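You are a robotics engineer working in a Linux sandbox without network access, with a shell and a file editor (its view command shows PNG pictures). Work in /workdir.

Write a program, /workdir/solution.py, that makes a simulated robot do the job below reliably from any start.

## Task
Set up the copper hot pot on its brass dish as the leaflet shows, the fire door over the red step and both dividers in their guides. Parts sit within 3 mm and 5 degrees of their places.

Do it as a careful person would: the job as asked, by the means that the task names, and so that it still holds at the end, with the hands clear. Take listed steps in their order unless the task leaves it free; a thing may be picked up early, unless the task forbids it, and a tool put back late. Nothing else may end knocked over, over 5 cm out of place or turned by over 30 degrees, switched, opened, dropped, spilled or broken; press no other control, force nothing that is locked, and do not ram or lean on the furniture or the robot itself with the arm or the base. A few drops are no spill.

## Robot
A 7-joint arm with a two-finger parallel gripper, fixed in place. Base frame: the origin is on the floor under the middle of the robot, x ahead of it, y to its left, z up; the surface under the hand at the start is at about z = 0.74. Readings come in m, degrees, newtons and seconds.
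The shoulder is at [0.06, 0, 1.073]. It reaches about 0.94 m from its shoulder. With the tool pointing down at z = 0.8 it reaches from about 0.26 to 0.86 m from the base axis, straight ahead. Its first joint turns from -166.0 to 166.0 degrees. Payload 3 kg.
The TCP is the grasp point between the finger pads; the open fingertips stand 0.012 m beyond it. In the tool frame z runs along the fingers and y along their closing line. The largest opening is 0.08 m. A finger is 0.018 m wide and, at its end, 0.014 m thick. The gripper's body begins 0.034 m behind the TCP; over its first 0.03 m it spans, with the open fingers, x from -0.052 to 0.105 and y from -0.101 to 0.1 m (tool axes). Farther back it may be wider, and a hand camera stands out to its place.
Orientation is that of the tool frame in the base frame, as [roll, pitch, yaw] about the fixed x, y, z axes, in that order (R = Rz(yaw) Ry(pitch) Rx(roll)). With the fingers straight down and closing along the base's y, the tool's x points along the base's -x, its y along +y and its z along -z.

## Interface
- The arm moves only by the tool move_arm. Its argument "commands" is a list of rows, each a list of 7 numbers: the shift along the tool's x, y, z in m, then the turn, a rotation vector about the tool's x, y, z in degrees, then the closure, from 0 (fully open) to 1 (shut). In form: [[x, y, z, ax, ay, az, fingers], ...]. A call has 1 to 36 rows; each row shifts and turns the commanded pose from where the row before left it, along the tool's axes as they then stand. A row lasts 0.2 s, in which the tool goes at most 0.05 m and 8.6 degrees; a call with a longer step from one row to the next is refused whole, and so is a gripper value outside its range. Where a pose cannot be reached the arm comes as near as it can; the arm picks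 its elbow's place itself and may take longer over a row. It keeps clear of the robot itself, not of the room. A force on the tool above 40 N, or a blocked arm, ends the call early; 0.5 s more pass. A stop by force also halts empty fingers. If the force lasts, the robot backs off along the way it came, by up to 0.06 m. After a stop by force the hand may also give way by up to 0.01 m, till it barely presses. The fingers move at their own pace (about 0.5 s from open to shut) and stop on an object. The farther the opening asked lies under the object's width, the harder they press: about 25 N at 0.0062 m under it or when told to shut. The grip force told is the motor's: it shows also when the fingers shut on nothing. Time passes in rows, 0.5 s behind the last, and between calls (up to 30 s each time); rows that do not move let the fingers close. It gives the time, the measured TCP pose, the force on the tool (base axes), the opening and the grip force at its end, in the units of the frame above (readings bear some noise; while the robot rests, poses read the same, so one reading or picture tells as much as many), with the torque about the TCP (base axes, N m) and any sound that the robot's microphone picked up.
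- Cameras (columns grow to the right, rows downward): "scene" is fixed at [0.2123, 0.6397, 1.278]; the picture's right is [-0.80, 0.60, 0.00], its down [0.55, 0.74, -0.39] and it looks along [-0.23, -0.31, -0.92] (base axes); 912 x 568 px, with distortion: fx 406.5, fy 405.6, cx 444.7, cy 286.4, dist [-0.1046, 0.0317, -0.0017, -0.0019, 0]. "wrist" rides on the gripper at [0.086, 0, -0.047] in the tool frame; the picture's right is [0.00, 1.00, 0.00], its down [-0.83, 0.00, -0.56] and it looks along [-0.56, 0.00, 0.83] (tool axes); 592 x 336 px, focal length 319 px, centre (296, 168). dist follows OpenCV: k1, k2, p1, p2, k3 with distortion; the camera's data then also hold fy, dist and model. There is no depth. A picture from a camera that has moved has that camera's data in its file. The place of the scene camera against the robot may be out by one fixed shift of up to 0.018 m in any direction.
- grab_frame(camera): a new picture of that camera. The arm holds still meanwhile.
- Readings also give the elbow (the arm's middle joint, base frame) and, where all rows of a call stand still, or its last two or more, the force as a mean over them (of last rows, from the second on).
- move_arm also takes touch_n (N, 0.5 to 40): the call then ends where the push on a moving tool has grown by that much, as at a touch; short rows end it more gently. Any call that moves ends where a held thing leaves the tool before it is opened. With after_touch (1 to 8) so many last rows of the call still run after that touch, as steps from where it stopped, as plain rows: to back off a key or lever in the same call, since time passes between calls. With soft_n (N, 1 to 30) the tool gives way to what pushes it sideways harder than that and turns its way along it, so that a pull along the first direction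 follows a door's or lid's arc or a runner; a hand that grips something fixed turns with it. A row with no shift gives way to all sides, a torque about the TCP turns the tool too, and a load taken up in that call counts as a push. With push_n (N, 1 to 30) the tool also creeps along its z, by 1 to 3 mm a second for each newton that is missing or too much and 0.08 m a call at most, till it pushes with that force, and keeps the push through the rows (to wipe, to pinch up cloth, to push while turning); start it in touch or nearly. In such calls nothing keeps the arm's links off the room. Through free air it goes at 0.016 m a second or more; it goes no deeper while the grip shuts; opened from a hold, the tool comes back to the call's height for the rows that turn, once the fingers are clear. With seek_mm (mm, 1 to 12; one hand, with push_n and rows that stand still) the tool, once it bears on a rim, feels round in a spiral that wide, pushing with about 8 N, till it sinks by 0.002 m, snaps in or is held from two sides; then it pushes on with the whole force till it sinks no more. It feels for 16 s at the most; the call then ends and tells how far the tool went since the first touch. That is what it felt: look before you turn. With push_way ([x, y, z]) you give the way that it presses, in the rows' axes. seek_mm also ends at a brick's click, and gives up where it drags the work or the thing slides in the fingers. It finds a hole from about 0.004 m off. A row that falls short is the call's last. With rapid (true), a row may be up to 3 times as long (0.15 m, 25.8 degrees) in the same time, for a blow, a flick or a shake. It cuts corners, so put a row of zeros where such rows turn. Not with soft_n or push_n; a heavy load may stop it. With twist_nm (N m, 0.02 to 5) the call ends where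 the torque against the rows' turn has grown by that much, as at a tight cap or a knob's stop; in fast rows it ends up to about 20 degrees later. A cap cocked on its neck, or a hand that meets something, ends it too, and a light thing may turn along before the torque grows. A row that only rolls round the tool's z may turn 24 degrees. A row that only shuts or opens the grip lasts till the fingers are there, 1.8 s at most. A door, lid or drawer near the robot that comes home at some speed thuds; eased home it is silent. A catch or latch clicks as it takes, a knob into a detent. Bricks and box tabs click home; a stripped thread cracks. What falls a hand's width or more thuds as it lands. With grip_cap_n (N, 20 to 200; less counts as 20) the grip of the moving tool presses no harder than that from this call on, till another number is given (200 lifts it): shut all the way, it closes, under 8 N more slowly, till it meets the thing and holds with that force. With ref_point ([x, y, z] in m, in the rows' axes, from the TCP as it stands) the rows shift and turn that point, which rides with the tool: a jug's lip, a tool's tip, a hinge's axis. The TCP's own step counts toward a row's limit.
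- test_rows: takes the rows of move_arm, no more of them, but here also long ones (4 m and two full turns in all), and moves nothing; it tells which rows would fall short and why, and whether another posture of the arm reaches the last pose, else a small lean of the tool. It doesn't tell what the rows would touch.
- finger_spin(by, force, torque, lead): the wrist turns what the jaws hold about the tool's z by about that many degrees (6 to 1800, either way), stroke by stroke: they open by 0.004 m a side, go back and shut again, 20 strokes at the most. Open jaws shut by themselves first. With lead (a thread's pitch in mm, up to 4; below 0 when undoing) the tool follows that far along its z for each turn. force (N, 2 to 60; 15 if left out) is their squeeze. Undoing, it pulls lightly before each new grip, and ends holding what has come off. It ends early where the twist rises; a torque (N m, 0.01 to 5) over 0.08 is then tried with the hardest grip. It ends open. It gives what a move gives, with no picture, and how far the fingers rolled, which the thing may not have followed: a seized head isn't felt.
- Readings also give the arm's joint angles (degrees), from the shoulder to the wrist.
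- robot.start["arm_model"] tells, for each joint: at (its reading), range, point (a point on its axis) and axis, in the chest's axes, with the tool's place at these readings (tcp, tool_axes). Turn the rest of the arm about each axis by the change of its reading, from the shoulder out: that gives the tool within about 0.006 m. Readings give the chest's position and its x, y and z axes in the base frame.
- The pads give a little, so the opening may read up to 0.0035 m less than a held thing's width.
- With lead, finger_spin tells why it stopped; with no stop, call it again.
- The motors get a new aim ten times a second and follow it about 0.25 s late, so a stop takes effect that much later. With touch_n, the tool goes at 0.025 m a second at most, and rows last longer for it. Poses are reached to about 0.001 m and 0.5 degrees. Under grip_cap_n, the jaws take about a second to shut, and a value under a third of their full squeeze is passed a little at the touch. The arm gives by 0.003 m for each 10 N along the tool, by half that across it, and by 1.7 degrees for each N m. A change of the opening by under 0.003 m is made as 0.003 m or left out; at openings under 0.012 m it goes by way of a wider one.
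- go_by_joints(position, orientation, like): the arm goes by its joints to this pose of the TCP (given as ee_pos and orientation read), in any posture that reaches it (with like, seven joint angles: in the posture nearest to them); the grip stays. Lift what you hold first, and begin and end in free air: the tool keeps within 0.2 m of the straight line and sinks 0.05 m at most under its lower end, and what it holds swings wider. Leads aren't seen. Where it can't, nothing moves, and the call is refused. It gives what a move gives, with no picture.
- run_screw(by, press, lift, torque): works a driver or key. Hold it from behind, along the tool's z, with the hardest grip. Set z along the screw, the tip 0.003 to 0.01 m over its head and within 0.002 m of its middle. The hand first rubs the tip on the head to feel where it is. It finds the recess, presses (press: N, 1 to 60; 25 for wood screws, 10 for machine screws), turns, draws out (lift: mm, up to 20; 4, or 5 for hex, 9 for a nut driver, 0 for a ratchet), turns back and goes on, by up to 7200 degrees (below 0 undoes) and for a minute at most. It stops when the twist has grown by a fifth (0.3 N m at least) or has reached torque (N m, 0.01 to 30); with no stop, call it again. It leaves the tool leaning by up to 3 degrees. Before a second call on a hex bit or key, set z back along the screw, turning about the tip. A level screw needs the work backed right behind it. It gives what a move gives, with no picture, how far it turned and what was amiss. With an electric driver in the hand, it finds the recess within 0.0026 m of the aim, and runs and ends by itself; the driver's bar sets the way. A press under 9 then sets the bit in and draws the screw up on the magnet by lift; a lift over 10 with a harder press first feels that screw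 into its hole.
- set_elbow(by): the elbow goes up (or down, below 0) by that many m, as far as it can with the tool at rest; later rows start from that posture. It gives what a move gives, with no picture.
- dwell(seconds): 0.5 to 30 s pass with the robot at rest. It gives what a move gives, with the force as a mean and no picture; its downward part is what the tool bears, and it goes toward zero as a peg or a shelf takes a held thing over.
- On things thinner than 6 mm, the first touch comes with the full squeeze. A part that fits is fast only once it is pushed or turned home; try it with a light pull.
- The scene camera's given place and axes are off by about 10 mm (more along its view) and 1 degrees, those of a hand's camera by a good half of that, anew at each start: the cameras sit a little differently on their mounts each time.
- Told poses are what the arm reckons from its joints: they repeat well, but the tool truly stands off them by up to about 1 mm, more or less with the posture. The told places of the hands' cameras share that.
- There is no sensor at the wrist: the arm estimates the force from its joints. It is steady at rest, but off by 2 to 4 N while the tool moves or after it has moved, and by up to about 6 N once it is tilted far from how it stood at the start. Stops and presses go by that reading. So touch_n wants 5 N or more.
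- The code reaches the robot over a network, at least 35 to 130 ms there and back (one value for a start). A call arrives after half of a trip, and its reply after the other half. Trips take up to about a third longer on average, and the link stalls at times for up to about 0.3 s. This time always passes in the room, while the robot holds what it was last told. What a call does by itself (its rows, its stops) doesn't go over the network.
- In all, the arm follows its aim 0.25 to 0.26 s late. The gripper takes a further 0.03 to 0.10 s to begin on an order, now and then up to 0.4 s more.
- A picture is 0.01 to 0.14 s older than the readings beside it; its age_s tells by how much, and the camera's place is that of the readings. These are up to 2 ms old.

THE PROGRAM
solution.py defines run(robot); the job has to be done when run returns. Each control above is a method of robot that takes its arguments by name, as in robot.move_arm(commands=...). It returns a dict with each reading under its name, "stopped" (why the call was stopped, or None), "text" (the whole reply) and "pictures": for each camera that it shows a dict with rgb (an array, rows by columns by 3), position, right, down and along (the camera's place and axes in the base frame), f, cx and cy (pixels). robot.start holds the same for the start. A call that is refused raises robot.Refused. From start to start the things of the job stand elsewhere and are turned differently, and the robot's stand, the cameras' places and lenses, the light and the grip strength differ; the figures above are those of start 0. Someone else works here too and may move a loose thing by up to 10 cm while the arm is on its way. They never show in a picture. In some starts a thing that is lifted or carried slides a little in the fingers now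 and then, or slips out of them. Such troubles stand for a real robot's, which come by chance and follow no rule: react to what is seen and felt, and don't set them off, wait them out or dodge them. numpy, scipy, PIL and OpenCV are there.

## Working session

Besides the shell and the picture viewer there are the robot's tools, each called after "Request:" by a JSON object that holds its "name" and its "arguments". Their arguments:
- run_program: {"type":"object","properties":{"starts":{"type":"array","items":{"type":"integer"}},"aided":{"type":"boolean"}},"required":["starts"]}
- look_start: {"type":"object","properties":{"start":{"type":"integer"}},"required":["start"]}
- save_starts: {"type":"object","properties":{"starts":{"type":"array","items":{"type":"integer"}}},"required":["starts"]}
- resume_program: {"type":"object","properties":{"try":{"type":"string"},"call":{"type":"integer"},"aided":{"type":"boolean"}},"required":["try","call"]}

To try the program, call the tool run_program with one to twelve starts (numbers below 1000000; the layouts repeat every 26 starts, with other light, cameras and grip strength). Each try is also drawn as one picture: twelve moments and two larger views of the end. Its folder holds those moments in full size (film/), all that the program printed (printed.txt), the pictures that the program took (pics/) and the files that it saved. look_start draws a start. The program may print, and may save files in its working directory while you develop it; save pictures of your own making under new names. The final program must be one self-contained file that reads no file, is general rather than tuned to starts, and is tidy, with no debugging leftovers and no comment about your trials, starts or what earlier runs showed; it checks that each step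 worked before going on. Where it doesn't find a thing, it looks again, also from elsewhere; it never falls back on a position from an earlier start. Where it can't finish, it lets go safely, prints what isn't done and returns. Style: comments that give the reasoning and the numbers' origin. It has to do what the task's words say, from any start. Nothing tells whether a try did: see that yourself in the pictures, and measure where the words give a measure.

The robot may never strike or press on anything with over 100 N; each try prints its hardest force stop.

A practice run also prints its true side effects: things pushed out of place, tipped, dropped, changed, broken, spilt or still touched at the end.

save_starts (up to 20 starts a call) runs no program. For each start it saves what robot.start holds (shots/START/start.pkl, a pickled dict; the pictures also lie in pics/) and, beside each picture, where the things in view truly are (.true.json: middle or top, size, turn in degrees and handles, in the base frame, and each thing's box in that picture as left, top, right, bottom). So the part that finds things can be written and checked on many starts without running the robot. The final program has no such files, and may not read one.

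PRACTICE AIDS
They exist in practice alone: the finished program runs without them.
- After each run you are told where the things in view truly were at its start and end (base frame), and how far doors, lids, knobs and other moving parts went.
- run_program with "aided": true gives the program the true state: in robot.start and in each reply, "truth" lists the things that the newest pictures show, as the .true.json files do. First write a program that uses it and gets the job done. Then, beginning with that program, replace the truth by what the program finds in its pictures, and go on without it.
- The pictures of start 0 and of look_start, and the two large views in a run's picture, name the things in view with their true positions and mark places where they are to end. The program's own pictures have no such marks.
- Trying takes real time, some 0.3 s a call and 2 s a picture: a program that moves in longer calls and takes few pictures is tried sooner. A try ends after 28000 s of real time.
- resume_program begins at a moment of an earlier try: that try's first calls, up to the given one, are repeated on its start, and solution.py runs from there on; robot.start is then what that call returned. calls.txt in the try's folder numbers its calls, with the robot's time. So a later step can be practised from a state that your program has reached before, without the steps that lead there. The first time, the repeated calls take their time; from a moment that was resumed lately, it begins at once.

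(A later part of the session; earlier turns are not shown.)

Request:
{"name": "run_program", "arguments": {"starts": [26,27,28,29,30,31,32,33,34,35,36,37], "aided": true}}

```text
start 26: the program ran to its end; ended at 103 s after 58 calls; force stops 0; side effects: none; picture: runs/011_start26/film.png
truly, at the start (base frame, m): fuel holder middle [0.058, 0.593, 0.763], turned 41.0 degrees; fuel block middle [0.319, 0.485, 0.759], turned -55.0 degrees; burner ring middle [0.183, 0.566, 0.765], turned 167.0 degrees; fire stand middle [-0.133, 0.564, 0.783], turned -100.0 degrees; copper pot middle [-0.02, 0.741, 0.803], turned 0.0 degrees; broth divider middle [0.442, 0.56, 0.774], turned 0.0 degrees; broth divider middle [0.522, 0.56, 0.774], turned 0.0 degrees; ring lid middle [0.461, 0.761, 0.77], turned -119.0 degrees; flue pipe middle [0.352, 0.555, 0.783], turned 0.0 degrees; damper cap middle [0.275, 0.581, 0.766], turned -154.0 degrees; bamboo board middle [0.212, 0.675, 0.752], turned 0.0 degrees; brass dish middle [0.212, 0.72, 0.76], turned 0.0 degrees
truly, at the end (base frame, m): fuel holder middle [0.058, 0.593, 0.763], turned 41.0 degrees; fuel block middle [0.319, 0.485, 0.759], turned -55.0 degrees; burner ring middle [0.183, 0.566, 0.765], turned 167.0 degrees; fire stand middle [-0.133, 0.564, 0.783], turned -100.0 degrees; copper pot middle [-0.02, 0.741, 0.803], turned 0.0 degrees; broth divider middle [0.442, 0.56, 0.774], turned 0.0 degrees; broth divider middle [0.522, 0.56, 0.774], turned 0.0 degrees; ring lid middle [0.461, 0.761, 0.77], turned -119.0 degrees; flue pipe middle [0.352, 0.555, 0.783], turned 0.0 degrees; damper cap middle [0.275, 0.581, 0.766], turned -154.0 degrees; bamboo board middle [0.212, 0.675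, 0.752], turned 0.0 degrees; brass dish middle [0.212, 0.72, 0.76], turned 0.0 degrees; yellow t-shirt middle [0.712, 0.866, 0.752], its own corners (two of the hem, then the upper outer ends) [[0.641, 0.741, 0.742], [0.638, 0.754, 0.752], [0.722, 0.842, 0.756], [0.738, 0.847, 0.745]], the middle of its top edge [0.783, 0.768, 0.749], 25% lying open
   find     brass dish    err [-6.2 -0.3 -7.3] tilt 0.0/0 yaw -2.0/0.0
   calib    brass dish    err [ 0.1  0.7 -1.7] tilt 0.0/0 yaw 0.2/0.0
   slip [-1.4  4.7 -3.1] [ 0.1 -0.5 -0.2]
cpu 6 s, 29 pictures

start 27: the program ran to its end; ended at 107 s after 60 calls; force stops 0; side effects: none; picture: runs/011_start27/film.png
truly, at the start (base frame, m): fuel holder middle [0.224, 0.561, 0.763], turned -45.0 degrees; fuel block middle [0.305, 0.531, 0.766], turned -97.0 degrees; burner ring middle [0.338, 0.43, 0.765], turned -23.0 degrees; fire stand middle [0.098, 0.657, 0.78], turned -179.0 degrees; copper pot middle [0.333, 0.715, 0.803], turned -45.0 degrees; broth divider middle [0.532, 0.26, 0.774], turned -45.0 degrees; broth divider middle [0.588, 0.204, 0.774], turned -45.0 degrees; ring lid middle [0.699, 0.385, 0.77], turned 87.0 degrees; flue pipe middle [0.47, 0.288, 0.783], turned 132.0 degrees; damper cap middle [0.389, 0.361, 0.766], turned 138.0 degrees
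truly, at the end (base frame, m): fuel holder middle [0.224, 0.561, 0.763], turned -45.0 degrees; fuel block middle [0.305, 0.531, 0.766], turned -97.0 degrees; burner ring middle [0.338, 0.43, 0.765], turned -23.0 degrees; fire stand middle [0.098, 0.657, 0.78], turned -179.0 degrees; copper pot middle [0.333, 0.715, 0.803], turned -45.0 degrees; broth divider middle [0.532, 0.26, 0.774], turned -45.0 degrees; broth divider middle [0.588, 0.204, 0.774], turned -45.0 degrees; ring lid middle [0.699, 0.385, 0.77], turned 87.0 degrees; flue pipe middle [0.47, 0.288, 0.783], turned 132.0 degrees; damper cap middle [0.389, 0.361, 0.766], turned 138.0 degrees; bamboo board middle [0.45, 0.504, 0.752], turned -45.0 degrees; brass dish middle [0.482, 0.536, 0.76], turned -45.0 degrees; yellow t-shirt middle [0.939, 0.286, 0.752], its own corners (two of the hem, then the upper outer ends) [[0.8, 0.248, 0.742], [0.807, 0.259, 0.752], [0.929, 0.262, 0.756], [0.944, 0.254, 0.745]], the middle of its top edge [0.92, 0.166, 0.749], 25% lying open
   find     brass dish    err [-2.8 -2.2  0.2] tilt 0.0/0 yaw -46.0/-45.0
   calib    brass dish    err [-0.6  0.7 -1.7] tilt 0.0/0 yaw -44.2/-45.0
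   slip [ 0.5 -4.6  5.1] [-0.6 -0.1 -0.7]
cpu 6 s, 30 pictures

start 28: the program ran to its end; ended at 105 s after 58 calls; force stops 0; side effects: none; picture: runs/011_start28/film.png
truly, at the start (base frame, m): fuel holder middle [0.354, 0.484, 0.763], turned -17.0 degrees; fuel block middle [0.539, 0.155, 0.76], turned -26.0 degrees; burner ring middle [0.422, 0.31, 0.765], turned 30.0 degrees; fire stand middle [0.247, 0.544, 0.783], turned 121.0 degrees; copper pot middle [0.439, 0.609, 0.803], turned -45.0 degrees; broth divider middle [0.638, 0.154, 0.774], turned -45.0 degrees; broth divider middle [0.694, 0.098, 0.774], turned -45.0 degrees; ring lid middle [0.781, 0.308, 0.77], turned 120.0 degrees; flue pipe middle [0.634, 0.212, 0.783], turned -68.0 degrees; damper cap middle [0.518, 0.259, 0.766], turned -164.0 degrees
truly, at the end (base frame, m): fuel holder middle [0.354, 0.484, 0.763], turned -17.0 degrees; fuel block middle [0.539, 0.155, 0.76], turned -26.0 degrees; burner ring middle [0.422, 0.31, 0.765], turned 30.0 degrees; fire stand middle [0.247, 0.544, 0.783], turned 121.0 degrees; copper pot middle [0.439, 0.609, 0.803], turned -45.0 degrees; broth divider middle [0.638, 0.154, 0.774], turned -45.0 degrees; broth divider middle [0.694, 0.098, 0.774], turned -45.0 degrees; ring lid middle [0.781, 0.308, 0.77], turned 120.0 degrees; flue pipe middle [0.634, 0.212, 0.783], turned -68.0 degrees; damper cap middle [0.518, 0.259, 0.766], turned -164.0 degrees; bamboo board middle [0.556, 0.398, 0.752], turned -45.0 degrees; brass dish middle [0.588, 0.43, 0.76], turned -45.0 degrees; yellow t-shirt middle [1.045, 0.18, 0.752], its own corners (two of the hem, then the upper outer ends) [[0.906, 0.142, 0.742], [0.913, 0.153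, 0.752], [1.035, 0.156, 0.756], [1.05, 0.148, 0.745]], the middle of its top edge [1.026, 0.06, 0.749], 25% lying open
   find     brass dish    err [1.6 3.3 7.3] tilt 0.0/0 yaw -44.0/-45.0
   calib    brass dish    err [ 0.6  0.3 -1.2] tilt 0.0/0 yaw -45.1/-45.0
   slip [-0.2  3.1  4. ] [ 0.8 -0.4 -0.7]
cpu 6 s, 29 pictures

start 29: the program ran to its end; ended at 107 s after 58 calls; force stops 0; side effects: none; picture: runs/011_start29/film.png
truly, at the start (base frame, m): fuel holder middle [0.014, 0.48, 0.763], turned 17.0 degrees; fuel block middle [0.09, 0.467, 0.766], turned 12.0 degrees; burner ring middle [0.231, 0.47, 0.765], turned 25.0 degrees; fire stand middle [-0.099, 0.499, 0.781], turned 170.0 degrees; copper pot middle [0.03, 0.691, 0.803], turned 0.0 degrees; broth divider middle [0.492, 0.51, 0.774], turned 0.0 degrees; broth divider middle [0.572, 0.51, 0.774], turned 0.0 degrees; ring lid middle [0.496, 0.707, 0.77], turned -4.0 degrees; flue pipe middle [0.44, 0.51, 0.783], turned 146.0 degrees; damper cap middle [0.336, 0.538, 0.766], turned -76.0 degrees; bamboo board middle [0.262, 0.625, 0.752], turned 0.0 degrees; brass dish middle [0.262, 0.67, 0.76], turned 0.0 degrees
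truly, at the end (base frame, m): fuel holder middle [0.014, 0.48, 0.763], turned 17.0 degrees; fuel block middle [0.09, 0.467, 0.766], turned 12.0 degrees; burner ring middle [0.231, 0.47, 0.765], turned 25.0 degrees; fire stand middle [-0.099, 0.499, 0.781], turned 170.0 degrees; copper pot middle [0.03, 0.691, 0.803], turned 0.0 degrees; broth divider middle [0.492, 0.51, 0.774], turned 0.0 degrees; broth divider middle [0.572, 0.51, 0.774], turned 0.0 degrees; ring lid middle [0.496, 0.707, 0.77], turned -4.0 degrees; flue pipe middle [0.44, 0.51, 0.783], turned 146.0 degrees; damper cap middle [0.336, 0.538, 0.766], turned -76.0 degrees; bamboo board middle [0.262, 0.625, 0.752], turned 0.0 degrees; brass dish middle [0.262, 0.67, 0.76], turned 0.0 degrees; yellow t-shirt middle [0.762, 0.816, 0.752], its own corners (two of the hem, then the upper outer ends) [[0.691, 0.691, 0.742], [0.688, 0.704, 0.752], [0.772, 0.792, 0.756], [0.788, 0.797, 0.745]], the middle of its top edge [0.833, 0.718, 0.749], 25% lying open
   find     brass dish    err [-3.1 -7.6 -4.2] tilt 0.0/0 yaw 2.0/0.0
   calib    brass dish    err [-1. -1. -1.] tilt 0.0/0 yaw 0.0/0.0
   slip [-0.5  3.3  1.9] [-0.4 -0.2  0.1]
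cpu 6 s, 29 pictures

start 30: the program ran to its end; ended at 104 s after 58 calls; force stops 0; side effects: none; picture: runs/011_start30/film.png
truly, at the start (base frame, m): fuel holder middle [0.356, 0.499, 0.763], turned -131.0 degrees; fuel block middle [0.252, 0.475, 0.766], turned 120.0 degrees; burner ring middle [0.641, 0.274, 0.765], turned -164.0 degrees; fire stand middle [0.2, 0.591, 0.78], turned -46.0 degrees; copper pot middle [0.439, 0.609, 0.803], turned -45.0 degrees; broth divider middle [0.638, 0.154, 0.774], turned -45.0 degrees; broth divider middle [0.694, 0.098, 0.774], turned -45.0 degrees; ring lid middle [0.812, 0.212, 0.77], turned 136.0 degrees; flue pipe middle [0.578, 0.152, 0.783], turned -55.0 degrees; damper cap middle [0.483, 0.241, 0.766], turned 164.0 degrees; bamboo board middle [0.556, 0.398, 0.752], turned -45.0 degrees; brass dish middle [0.588, 0.43, 0.76], turned -45.0 degrees
truly, at the end (base frame, m): fuel holder middle [0.356, 0.499, 0.763], turned -131.0 degrees; fuel block middle [0.252, 0.475, 0.766], turned 120.0 degrees; burner ring middle [0.641, 0.274, 0.765], turned -164.0 degrees; fire stand middle [0.207, 0.67, 0.771], turned -71.0 degrees; copper pot middle [0.439, 0.609, 0.803], turned -45.0 degrees; broth divider middle [0.638, 0.154, 0.774], turned -45.0 degrees; broth divider middle [0.694, 0.098, 0.774], turned -45.0 degrees; ring lid middle [0.812, 0.212, 0.77], turned 136.0 degrees; flue pipe middle [0.578, 0.152, 0.783], turned -55.0 degrees; damper cap middle [0.483, 0.241, 0.766], turned 164.0 degrees; yellow t-shirt middle [1.045, 0.18, 0.752], its own corners (two of the hem, then the upper outer ends) [[0.906, 0.142, 0.742], [0.913, 0.153, 0.752], [1.035, 0.156, 0.756], [1.05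, 0.148, 0.745]], the middle of its top edge [1.026, 0.06, 0.749], 25% lying open; brass dish middle [0.588, 0.43, 0.76], turned -45.0 degrees; bamboo board middle [0.556, 0.398, 0.752], turned -45.0 degrees
   find     brass dish    err [ 0.3 -5.4  3.7] tilt 0.0/0 yaw -46.0/-45.0
   calib    brass dish    err [ 0.8 -0.4 -1.1] tilt 0.0/0 yaw -45.0/-45.0
   slip [0.8 3.6 6. ] [0.4 0.  0. ]
cpu 6 s, 29 pictures

start 31: the program ran to its end; ended at 106 s after 58 calls; force stops 0; side effects: none; picture: runs/011_start31/film.png
truly, at the start (base frame, m): fuel holder middle [0.062, 0.555, 0.763], turned 0.0 degrees; fuel block middle [0.115, 0.486, 0.754], turned 19.0 degrees; burner ring middle [0.222, 0.514, 0.765], turned 147.0 degrees; fire stand middle [-0.046, 0.567, 0.783], turned 0.0 degrees; copper pot middle [0.03, 0.741, 0.803], turned 0.0 degrees; broth divider middle [0.492, 0.56, 0.774], turned 0.0 degrees; broth divider middle [0.572, 0.56, 0.774], turned 0.0 degrees; ring lid middle [0.539, 0.723, 0.77], turned -70.0 degrees; flue pipe middle [0.388, 0.486, 0.772], turned 161.0 degrees; damper cap middle [0.324, 0.59, 0.766], turned -21.0 degrees; bamboo board middle [0.262, 0.675, 0.752], turned 0.0 degrees
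truly, at the end (base frame, m): fuel holder middle [0.062, 0.555, 0.763], turned 0.0 degrees; fuel block middle [0.115, 0.486, 0.754], turned 19.0 degrees; burner ring middle [0.222, 0.514, 0.765], turned 147.0 degrees; fire stand middle [-0.046, 0.567, 0.783], turned 0.0 degrees; copper pot middle [0.03, 0.741, 0.803], turned 0.0 degrees; broth divider middle [0.492, 0.56, 0.774], turned 0.0 degrees; broth divider middle [0.572, 0.56, 0.774], turned 0.0 degrees; ring lid middle [0.539, 0.723, 0.77], turned -70.0 degrees; flue pipe middle [0.388, 0.486, 0.772], turned 161.0 degrees; damper cap middle [0.324, 0.59, 0.766], turned -21.0 degrees; bamboo board middle [0.262, 0.675, 0.752], turned 0.0 degrees; brass dish middle [0.262, 0.72, 0.76], turned 0.0 degrees; yellow t-shirt middle [0.762, 0.866, 0.752], its own corners (two of the hem, then the upper outer ends) [[0.691, 0.741, 0.742], [0.688, 0.754, 0.752], [0.772, 0.842, 0.756], [0.788, 0.847, 0.745]], the middle of its top edge [0.833, 0.768, 0.749], 25% lying open
   find     brass dish    err [-2.1 -0.1 -3.6] tilt 0.0/0 yaw -2.0/0.0
   calib    brass dish    err [-0.2 -0.3 -0.9] tilt 0.0/0 yaw 0.3/0.0
   slip [-7.1 -2.5 -0.9] [-0.4  0.5 -0.4]
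cpu 6 s, 29 pictures

start 32: the program ran to its end; ended at 109 s after 60 calls; force stops 0; side effects: none; picture: runs/011_start32/film.png
truly, at the start (base frame, m): fuel holder middle [0.012, 0.555, 0.763], turned 0.0 degrees; fuel block middle [0.154, 0.491, 0.76], turned 136.0 degrees; burner ring middle [0.194, 0.583, 0.765], turned -112.0 degrees; fire stand middle [-0.112, 0.543, 0.783], turned 59.0 degrees; copper pot middle [-0.02, 0.741, 0.803], turned 0.0 degrees; broth divider middle [0.442, 0.56, 0.774], turned 0.0 degrees; broth divider middle [0.522, 0.56, 0.774], turned 0.0 degrees; flue pipe middle [0.287, 0.585, 0.783], turned 129.0 degrees; damper cap middle [0.389, 0.489, 0.757], turned 169.0 degrees
truly, at the end (base frame, m): fuel holder middle [0.012, 0.555, 0.763], turned 0.0 degrees; fuel block middle [0.154, 0.491, 0.76], turned 136.0 degrees; burner ring middle [0.194, 0.583, 0.765], turned -112.0 degrees; fire stand middle [-0.112, 0.543, 0.783], turned 59.0 degrees; copper pot middle [-0.02, 0.741, 0.803], turned 0.0 degrees; broth divider middle [0.442, 0.56, 0.774], turned 0.0 degrees; broth divider middle [0.522, 0.56, 0.774], turned 0.0 degrees; ring lid middle [0.507, 0.741, 0.77], turned -166.0 degrees; flue pipe middle [0.287, 0.585, 0.783], turned 129.0 degrees; damper cap middle [0.389, 0.489, 0.757], turned 169.0 degrees; bamboo board middle [0.212, 0.675, 0.752], turned 0.0 degrees; brass dish middle [0.212, 0.72, 0.76], turned 0.0 degrees; yellow t-shirt middle [0.712, 0.866, 0.752], its own corners (two of the hem, then the upper outer ends) [[0.641, 0.741, 0.742], [0.638, 0.754, 0.752], [0.722, 0.842, 0.756], [0.738, 0.847, 0.745]], the middle of its top edge [0.783, 0.768, 0.749], 25% lying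 open
   find     brass dish    err [0.2 2.9 1. ] tilt 0.0/0 yaw -2.0/0.0
   calib    brass dish    err [-0.   0.4 -0.7] tilt 0.0/0 yaw -0.1/0.0
   slip [ 1.5  2.2 -4.2] [ 0.7 -0.2  0.1]
cpu 7 s, 30 pictures

start 33: the program ran to its end; ended at 105 s after 58 calls; force stops 0; side effects: none; picture: runs/011_start33/film.png
truly, at the start (base frame, m): fuel holder middle [0.058, 0.547, 0.763], turned -86.0 degrees; fuel block middle [0.344, 0.441, 0.76], turned 173.0 degrees; burner ring middle [0.222, 0.47, 0.765], turned 76.0 degrees; fire stand middle [-0.046, 0.517, 0.783], turned 0.0 degrees; copper pot middle [0.03, 0.691, 0.803], turned 0.0 degrees; broth divider middle [0.492, 0.51, 0.774], turned 0.0 degrees; broth divider middle [0.572, 0.51, 0.774], turned 0.0 degrees; ring lid middle [0.546, 0.666, 0.77], turned -83.0 degrees; flue pipe middle [0.447, 0.508, 0.783], turned -126.0 degrees; damper cap middle [0.305, 0.533, 0.766], turned -28.0 degrees
truly, at the end (base frame, m): fuel holder middle [0.058, 0.547, 0.763], turned -86.0 degrees; fuel block middle [0.344, 0.441, 0.76], turned 173.0 degrees; burner ring middle [0.222, 0.47, 0.765], turned 76.0 degrees; fire stand middle [-0.046, 0.517, 0.783], turned 0.0 degrees; copper pot middle [0.03, 0.691, 0.803], turned 0.0 degrees; broth divider middle [0.492, 0.51, 0.774], turned 0.0 degrees; broth divider middle [0.572, 0.51, 0.774], turned 0.0 degrees; ring lid middle [0.546, 0.666, 0.77], turned -83.0 degrees; flue pipe middle [0.447, 0.508, 0.783], turned -126.0 degrees; damper cap middle [0.305, 0.533, 0.766], turned -28.0 degrees; bamboo board middle [0.262, 0.625, 0.752], turned 0.0 degrees; brass dish middle [0.262, 0.67, 0.76], turned 0.0 degrees; yellow t-shirt middle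 [0.762, 0.816, 0.752], its own corners (two of the hem, then the upper outer ends) [[0.691, 0.691, 0.742], [0.688, 0.704, 0.752], [0.772, 0.792, 0.756], [0.788, 0.797, 0.745]], the middle of its top edge [0.833, 0.718, 0.749], 25% lying open
   find     brass dish    at [262.3 668.  765. ] tilt 0.0 yaw 2.0/None
   calib    brass dish    err [-1.1  1.3 -2.2] tilt 0.0/0 yaw 0.2/0.0
   slip [ 3.7 -2.5  7.1] [ 0.2 -0.1  0.4]
cpu 6 s, 29 pictures

start 34: the program ran to its end; ended at 107 s after 60 calls; force stops 0; side effects: none; picture: runs/011_start34/film.png
truly, at the start (base frame, m): fuel holder middle [0.062, 0.555, 0.763], turned 0.0 degrees; fuel block middle [0.228, 0.578, 0.766], turned -69.0 degrees; burner ring middle [0.21, 0.492, 0.761], turned -19.0 degrees; fire stand middle [-0.091, 0.56, 0.783], turned 14.0 degrees; copper pot middle [0.03, 0.741, 0.803], turned 0.0 degrees; broth divider middle [0.492, 0.56, 0.774], turned 0.0 degrees; broth divider middle [0.572, 0.56, 0.774], turned 0.0 degrees; ring lid middle [0.526, 0.758, 0.77], turned 107.0 degrees; flue pipe middle [0.393, 0.585, 0.783], turned 114.0 degrees; damper cap middle [0.318, 0.57, 0.766], turned 98.0 degrees
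truly, at the end (base frame, m): fuel holder middle [0.062, 0.555, 0.763], turned 0.0 degrees; fuel block middle [0.228, 0.578, 0.766], turned -69.0 degrees; burner ring middle [0.21, 0.492, 0.761], turned -19.0 degrees; fire stand middle [-0.091, 0.56, 0.783], turned 14.0 degrees; copper pot middle [0.03, 0.741, 0.803], turned 0.0 degrees; broth divider middle [0.492, 0.56, 0.774], turned 0.0 degrees; broth divider middle [0.572, 0.56, 0.774], turned 0.0 degrees; ring lid middle [0.526, 0.758, 0.77], turned 107.0 degrees; flue pipe middle [0.393, 0.585, 0.783], turned 114.0 degrees; damper cap middle [0.318, 0.57, 0.766], turned 98.0 degrees; bamboo board middle [0.262, 0.675, 0.752], turned 0.0 degrees; brass dish middle [0.262, 0.72, 0.76], turned 0.0 degrees; yellow t-shirt middle [0.762, 0.866, 0.752], its own corners (two of the hem, then the upper outer ends) [[0.691, 0.741, 0.742], [0.688, 0.754, 0.752], [0.772, 0.842, 0.756], [0.788, 0.847, 0.745]], the middle of its top edge [0.833, 0.768, 0.749], 25% lying open
   find     brass dish    err [ 2.4 -4.9  3.6] tilt 0.0/0 yaw 0.0/0.0
   calib    brass dish    err [-0.1  0.5 -1.6] tilt 0.0/0 yaw 0.4/0.0
   slip [ 3.9 -3.7  4.1] [-0.3  0.1 -0.1]
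cpu 6 s, 30 pictures

start 35: the program ran to its end; ended at 109 s after 62 calls; force stops 0; side effects: none; picture: runs/011_start35/film.png
truly, at the start (base frame, m): fuel holder middle [0.062, 0.555, 0.763], turned 0.0 degrees; fuel block middle [0.145, 0.515, 0.766], turned 5.0 degrees; burner ring middle [0.216, 0.576, 0.765], turned 65.0 degrees; fire stand middle [-0.073, 0.559, 0.783], turned 88.0 degrees; copper pot middle [0.03, 0.741, 0.803], turned 0.0 degrees; broth divider middle [0.492, 0.56, 0.774], turned 0.0 degrees; broth divider middle [0.572, 0.56, 0.774], turned 0.0 degrees; ring lid middle [0.46, 0.733, 0.77], turned 93.0 degrees; flue pipe middle [0.338, 0.561, 0.783], turned -28.0 degrees; damper cap middle [0.302, 0.489, 0.757], turned 11.0 degrees
truly, at the end (base frame, m): fuel holder middle [0.062, 0.555, 0.763], turned 0.0 degrees; fuel block middle [0.145, 0.515, 0.766], turned 5.0 degrees; burner ring middle [0.216, 0.576, 0.765], turned 65.0 degrees; fire stand middle [-0.073, 0.559, 0.783], turned 88.0 degrees; copper pot middle [0.03, 0.741, 0.803], turned 0.0 degrees; broth divider middle [0.492, 0.56, 0.774], turned 0.0 degrees; broth divider middle [0.572, 0.56, 0.774], turned 0.0 degrees; ring lid middle [0.46, 0.733, 0.77], turned 93.0 degrees; flue pipe middle [0.338, 0.561, 0.783], turned -28.0 degrees; damper cap middle [0.302, 0.489, 0.757], turned 11.0 degrees; bamboo board middle [0.262, 0.675, 0.752], turned 0.0 degrees; brass dish middle [0.262, 0.72, 0.76], turned 0.0 degrees; yellow t-shirt middle [0.762, 0.866, 0.752], its own corners (two of the hem, then the upper outer ends) [[0.691, 0.741, 0.742], [0.688, 0.754, 0.752], [0.772, 0.842, 0.756], [0.788, 0.847, 0.745]], the middle of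 its top edge [0.833, 0.768, 0.749], 25% lying open
   find     brass dish    err [ 4.8 -3.1 -0.2] tilt 0.0/0 yaw 0.0/0.0
   calib    brass dish    err [ 0.2  0.5 -1.7] tilt 0.0/0 yaw 0.2/0.0
   slip [1.2 2.4 2.3] [0.2 0.5 0. ]
cpu 6 s, 31 pictures

start 36: the program ran to its end; ended at 112 s after 62 calls; force stops 0; side effects: none; picture: runs/011_start36/film.png
truly, at the start (base frame, m): fuel holder middle [0.295, 0.49, 0.763], turned -45.0 degrees; fuel block middle [0.41, 0.262, 0.758], turned -46.0 degrees; burner ring middle [0.369, 0.351, 0.765], turned -45.0 degrees; fire stand middle [0.179, 0.592, 0.781], turned -167.0 degrees; copper pot middle [0.404, 0.644, 0.803], turned -45.0 degrees; broth divider middle [0.602, 0.189, 0.774], turned -45.0 degrees; broth divider middle [0.659, 0.133, 0.774], turned -45.0 degrees; ring lid middle [0.759, 0.271, 0.77], turned -15.0 degrees; flue pipe middle [0.527, 0.233, 0.783], turned 80.0 degrees; damper cap middle [0.503, 0.326, 0.766], turned -114.0 degrees
truly, at the end (base frame, m): fuel holder middle [0.295, 0.49, 0.763], turned -45.0 degrees; fuel block middle [0.41, 0.262, 0.758], turned -46.0 degrees; burner ring middle [0.369, 0.351, 0.765], turned -45.0 degrees; fire stand middle [0.179, 0.592, 0.781], turned -167.0 degrees; copper pot middle [0.404, 0.644, 0.803], turned -45.0 degrees; broth divider middle [0.602, 0.189, 0.774], turned -45.0 degrees; broth divider middle [0.659, 0.133, 0.774], turned -45.0 degrees; ring lid middle [0.759, 0.271, 0.77], turned -15.0 degrees; flue pipe middle [0.527, 0.233, 0.783], turned 80.0 degrees; damper cap middle [0.503, 0.326, 0.766], turned -114.0 degrees; bamboo board middle [0.521, 0.433, 0.752], turned -45.0 degrees; brass dish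 middle [0.553, 0.465, 0.76], turned -45.0 degrees; yellow t-shirt middle [1.009, 0.215, 0.752], its own corners (two of the hem, then the upper outer ends) [[0.871, 0.177, 0.742], [0.878, 0.188, 0.752], [1.0, 0.191, 0.756], [1.014, 0.183, 0.745]], the middle of its top edge [0.991, 0.096, 0.749], 25% lying open
   find     brass dish    err [-1.6  0.1  3.1] tilt 0.0/0 yaw -44.0/-45.0
   calib    brass dish    err [-0.1  0.4 -0.5] tilt 0.0/0 yaw -45.0/-45.0
   slip [-0.5  3.4  3.9] [ 0.5 -0.2  0.1]
cpu 6 s, 31 pictures

start 37: the program ran to its end; ended at 107 s after 62 calls; force stops 0; side effects: none; picture: runs/011_start37/film.png
truly, at the start (base frame, m): fuel holder middle [0.279, 0.525, 0.763], turned -158.0 degrees; fuel block middle [0.188, 0.502, 0.76], turned -139.0 degrees; burner ring middle [0.525, 0.375, 0.765], turned 38.0 degrees; fire stand middle [0.156, 0.646, 0.783], turned -45.0 degrees; copper pot middle [0.333, 0.715, 0.803], turned -45.0 degrees; broth divider middle [0.532, 0.26, 0.774], turned -45.0 degrees; broth divider middle [0.588, 0.204, 0.774], turned -45.0 degrees; ring lid middle [0.702, 0.323, 0.77], turned 127.0 degrees; flue pipe middle [0.39, 0.387, 0.783], turned -8.0 degrees; damper cap middle [0.31, 0.443, 0.766], turned -136.0 degrees
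truly, at the end (base frame, m): fuel holder middle [0.279, 0.525, 0.763], turned -158.0 degrees; fuel block middle [0.188, 0.502, 0.76], turned -139.0 degrees; burner ring middle [0.525, 0.375, 0.765], turned 38.0 degrees; fire stand middle [0.156, 0.646, 0.783], turned -45.0 degrees; copper pot middle [0.333, 0.715, 0.803], turned -45.0 degrees; broth divider middle [0.532, 0.26, 0.774], turned -45.0 degrees; broth divider middle [0.588, 0.204, 0.774], turned -45.0 degrees; ring lid middle [0.702, 0.323, 0.77], turned 127.0 degrees; flue pipe middle [0.39, 0.387, 0.783], turned -8.0 degrees; damper cap middle [0.31, 0.443, 0.766], turned -136.0 degrees; bamboo board middle [0.45, 0.504, 0.752], turned -45.0 degrees; brass dish middle [0.482, 0.536, 0.76], turned -45.0 degrees; yellow t-shirt middle [0.939, 0.286, 0.752], its own corners (two of the hem, then the upper outer ends) [[0.8, 0.248, 0.742], [0.807, 0.259, 0.752], [0.929, 0.262, 0.756], [0.944, 0.254, 0.745]], the middle of its top edge [0.92, 0.166, 0.749], 25% lying open
   find     brass dish    err [ 5.4 -1.5 -8.7] tilt 0.0/0 yaw -46.0/-45.0
   calib    brass dish    err [ 0.4 -0.1 -2.1] tilt 0.0/0 yaw -44.4/-45.0
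   slip [-3.6  1.6 -7.8] [ 0.1  0.8 -0.1]
cpu 6 s, 31 pictures
```

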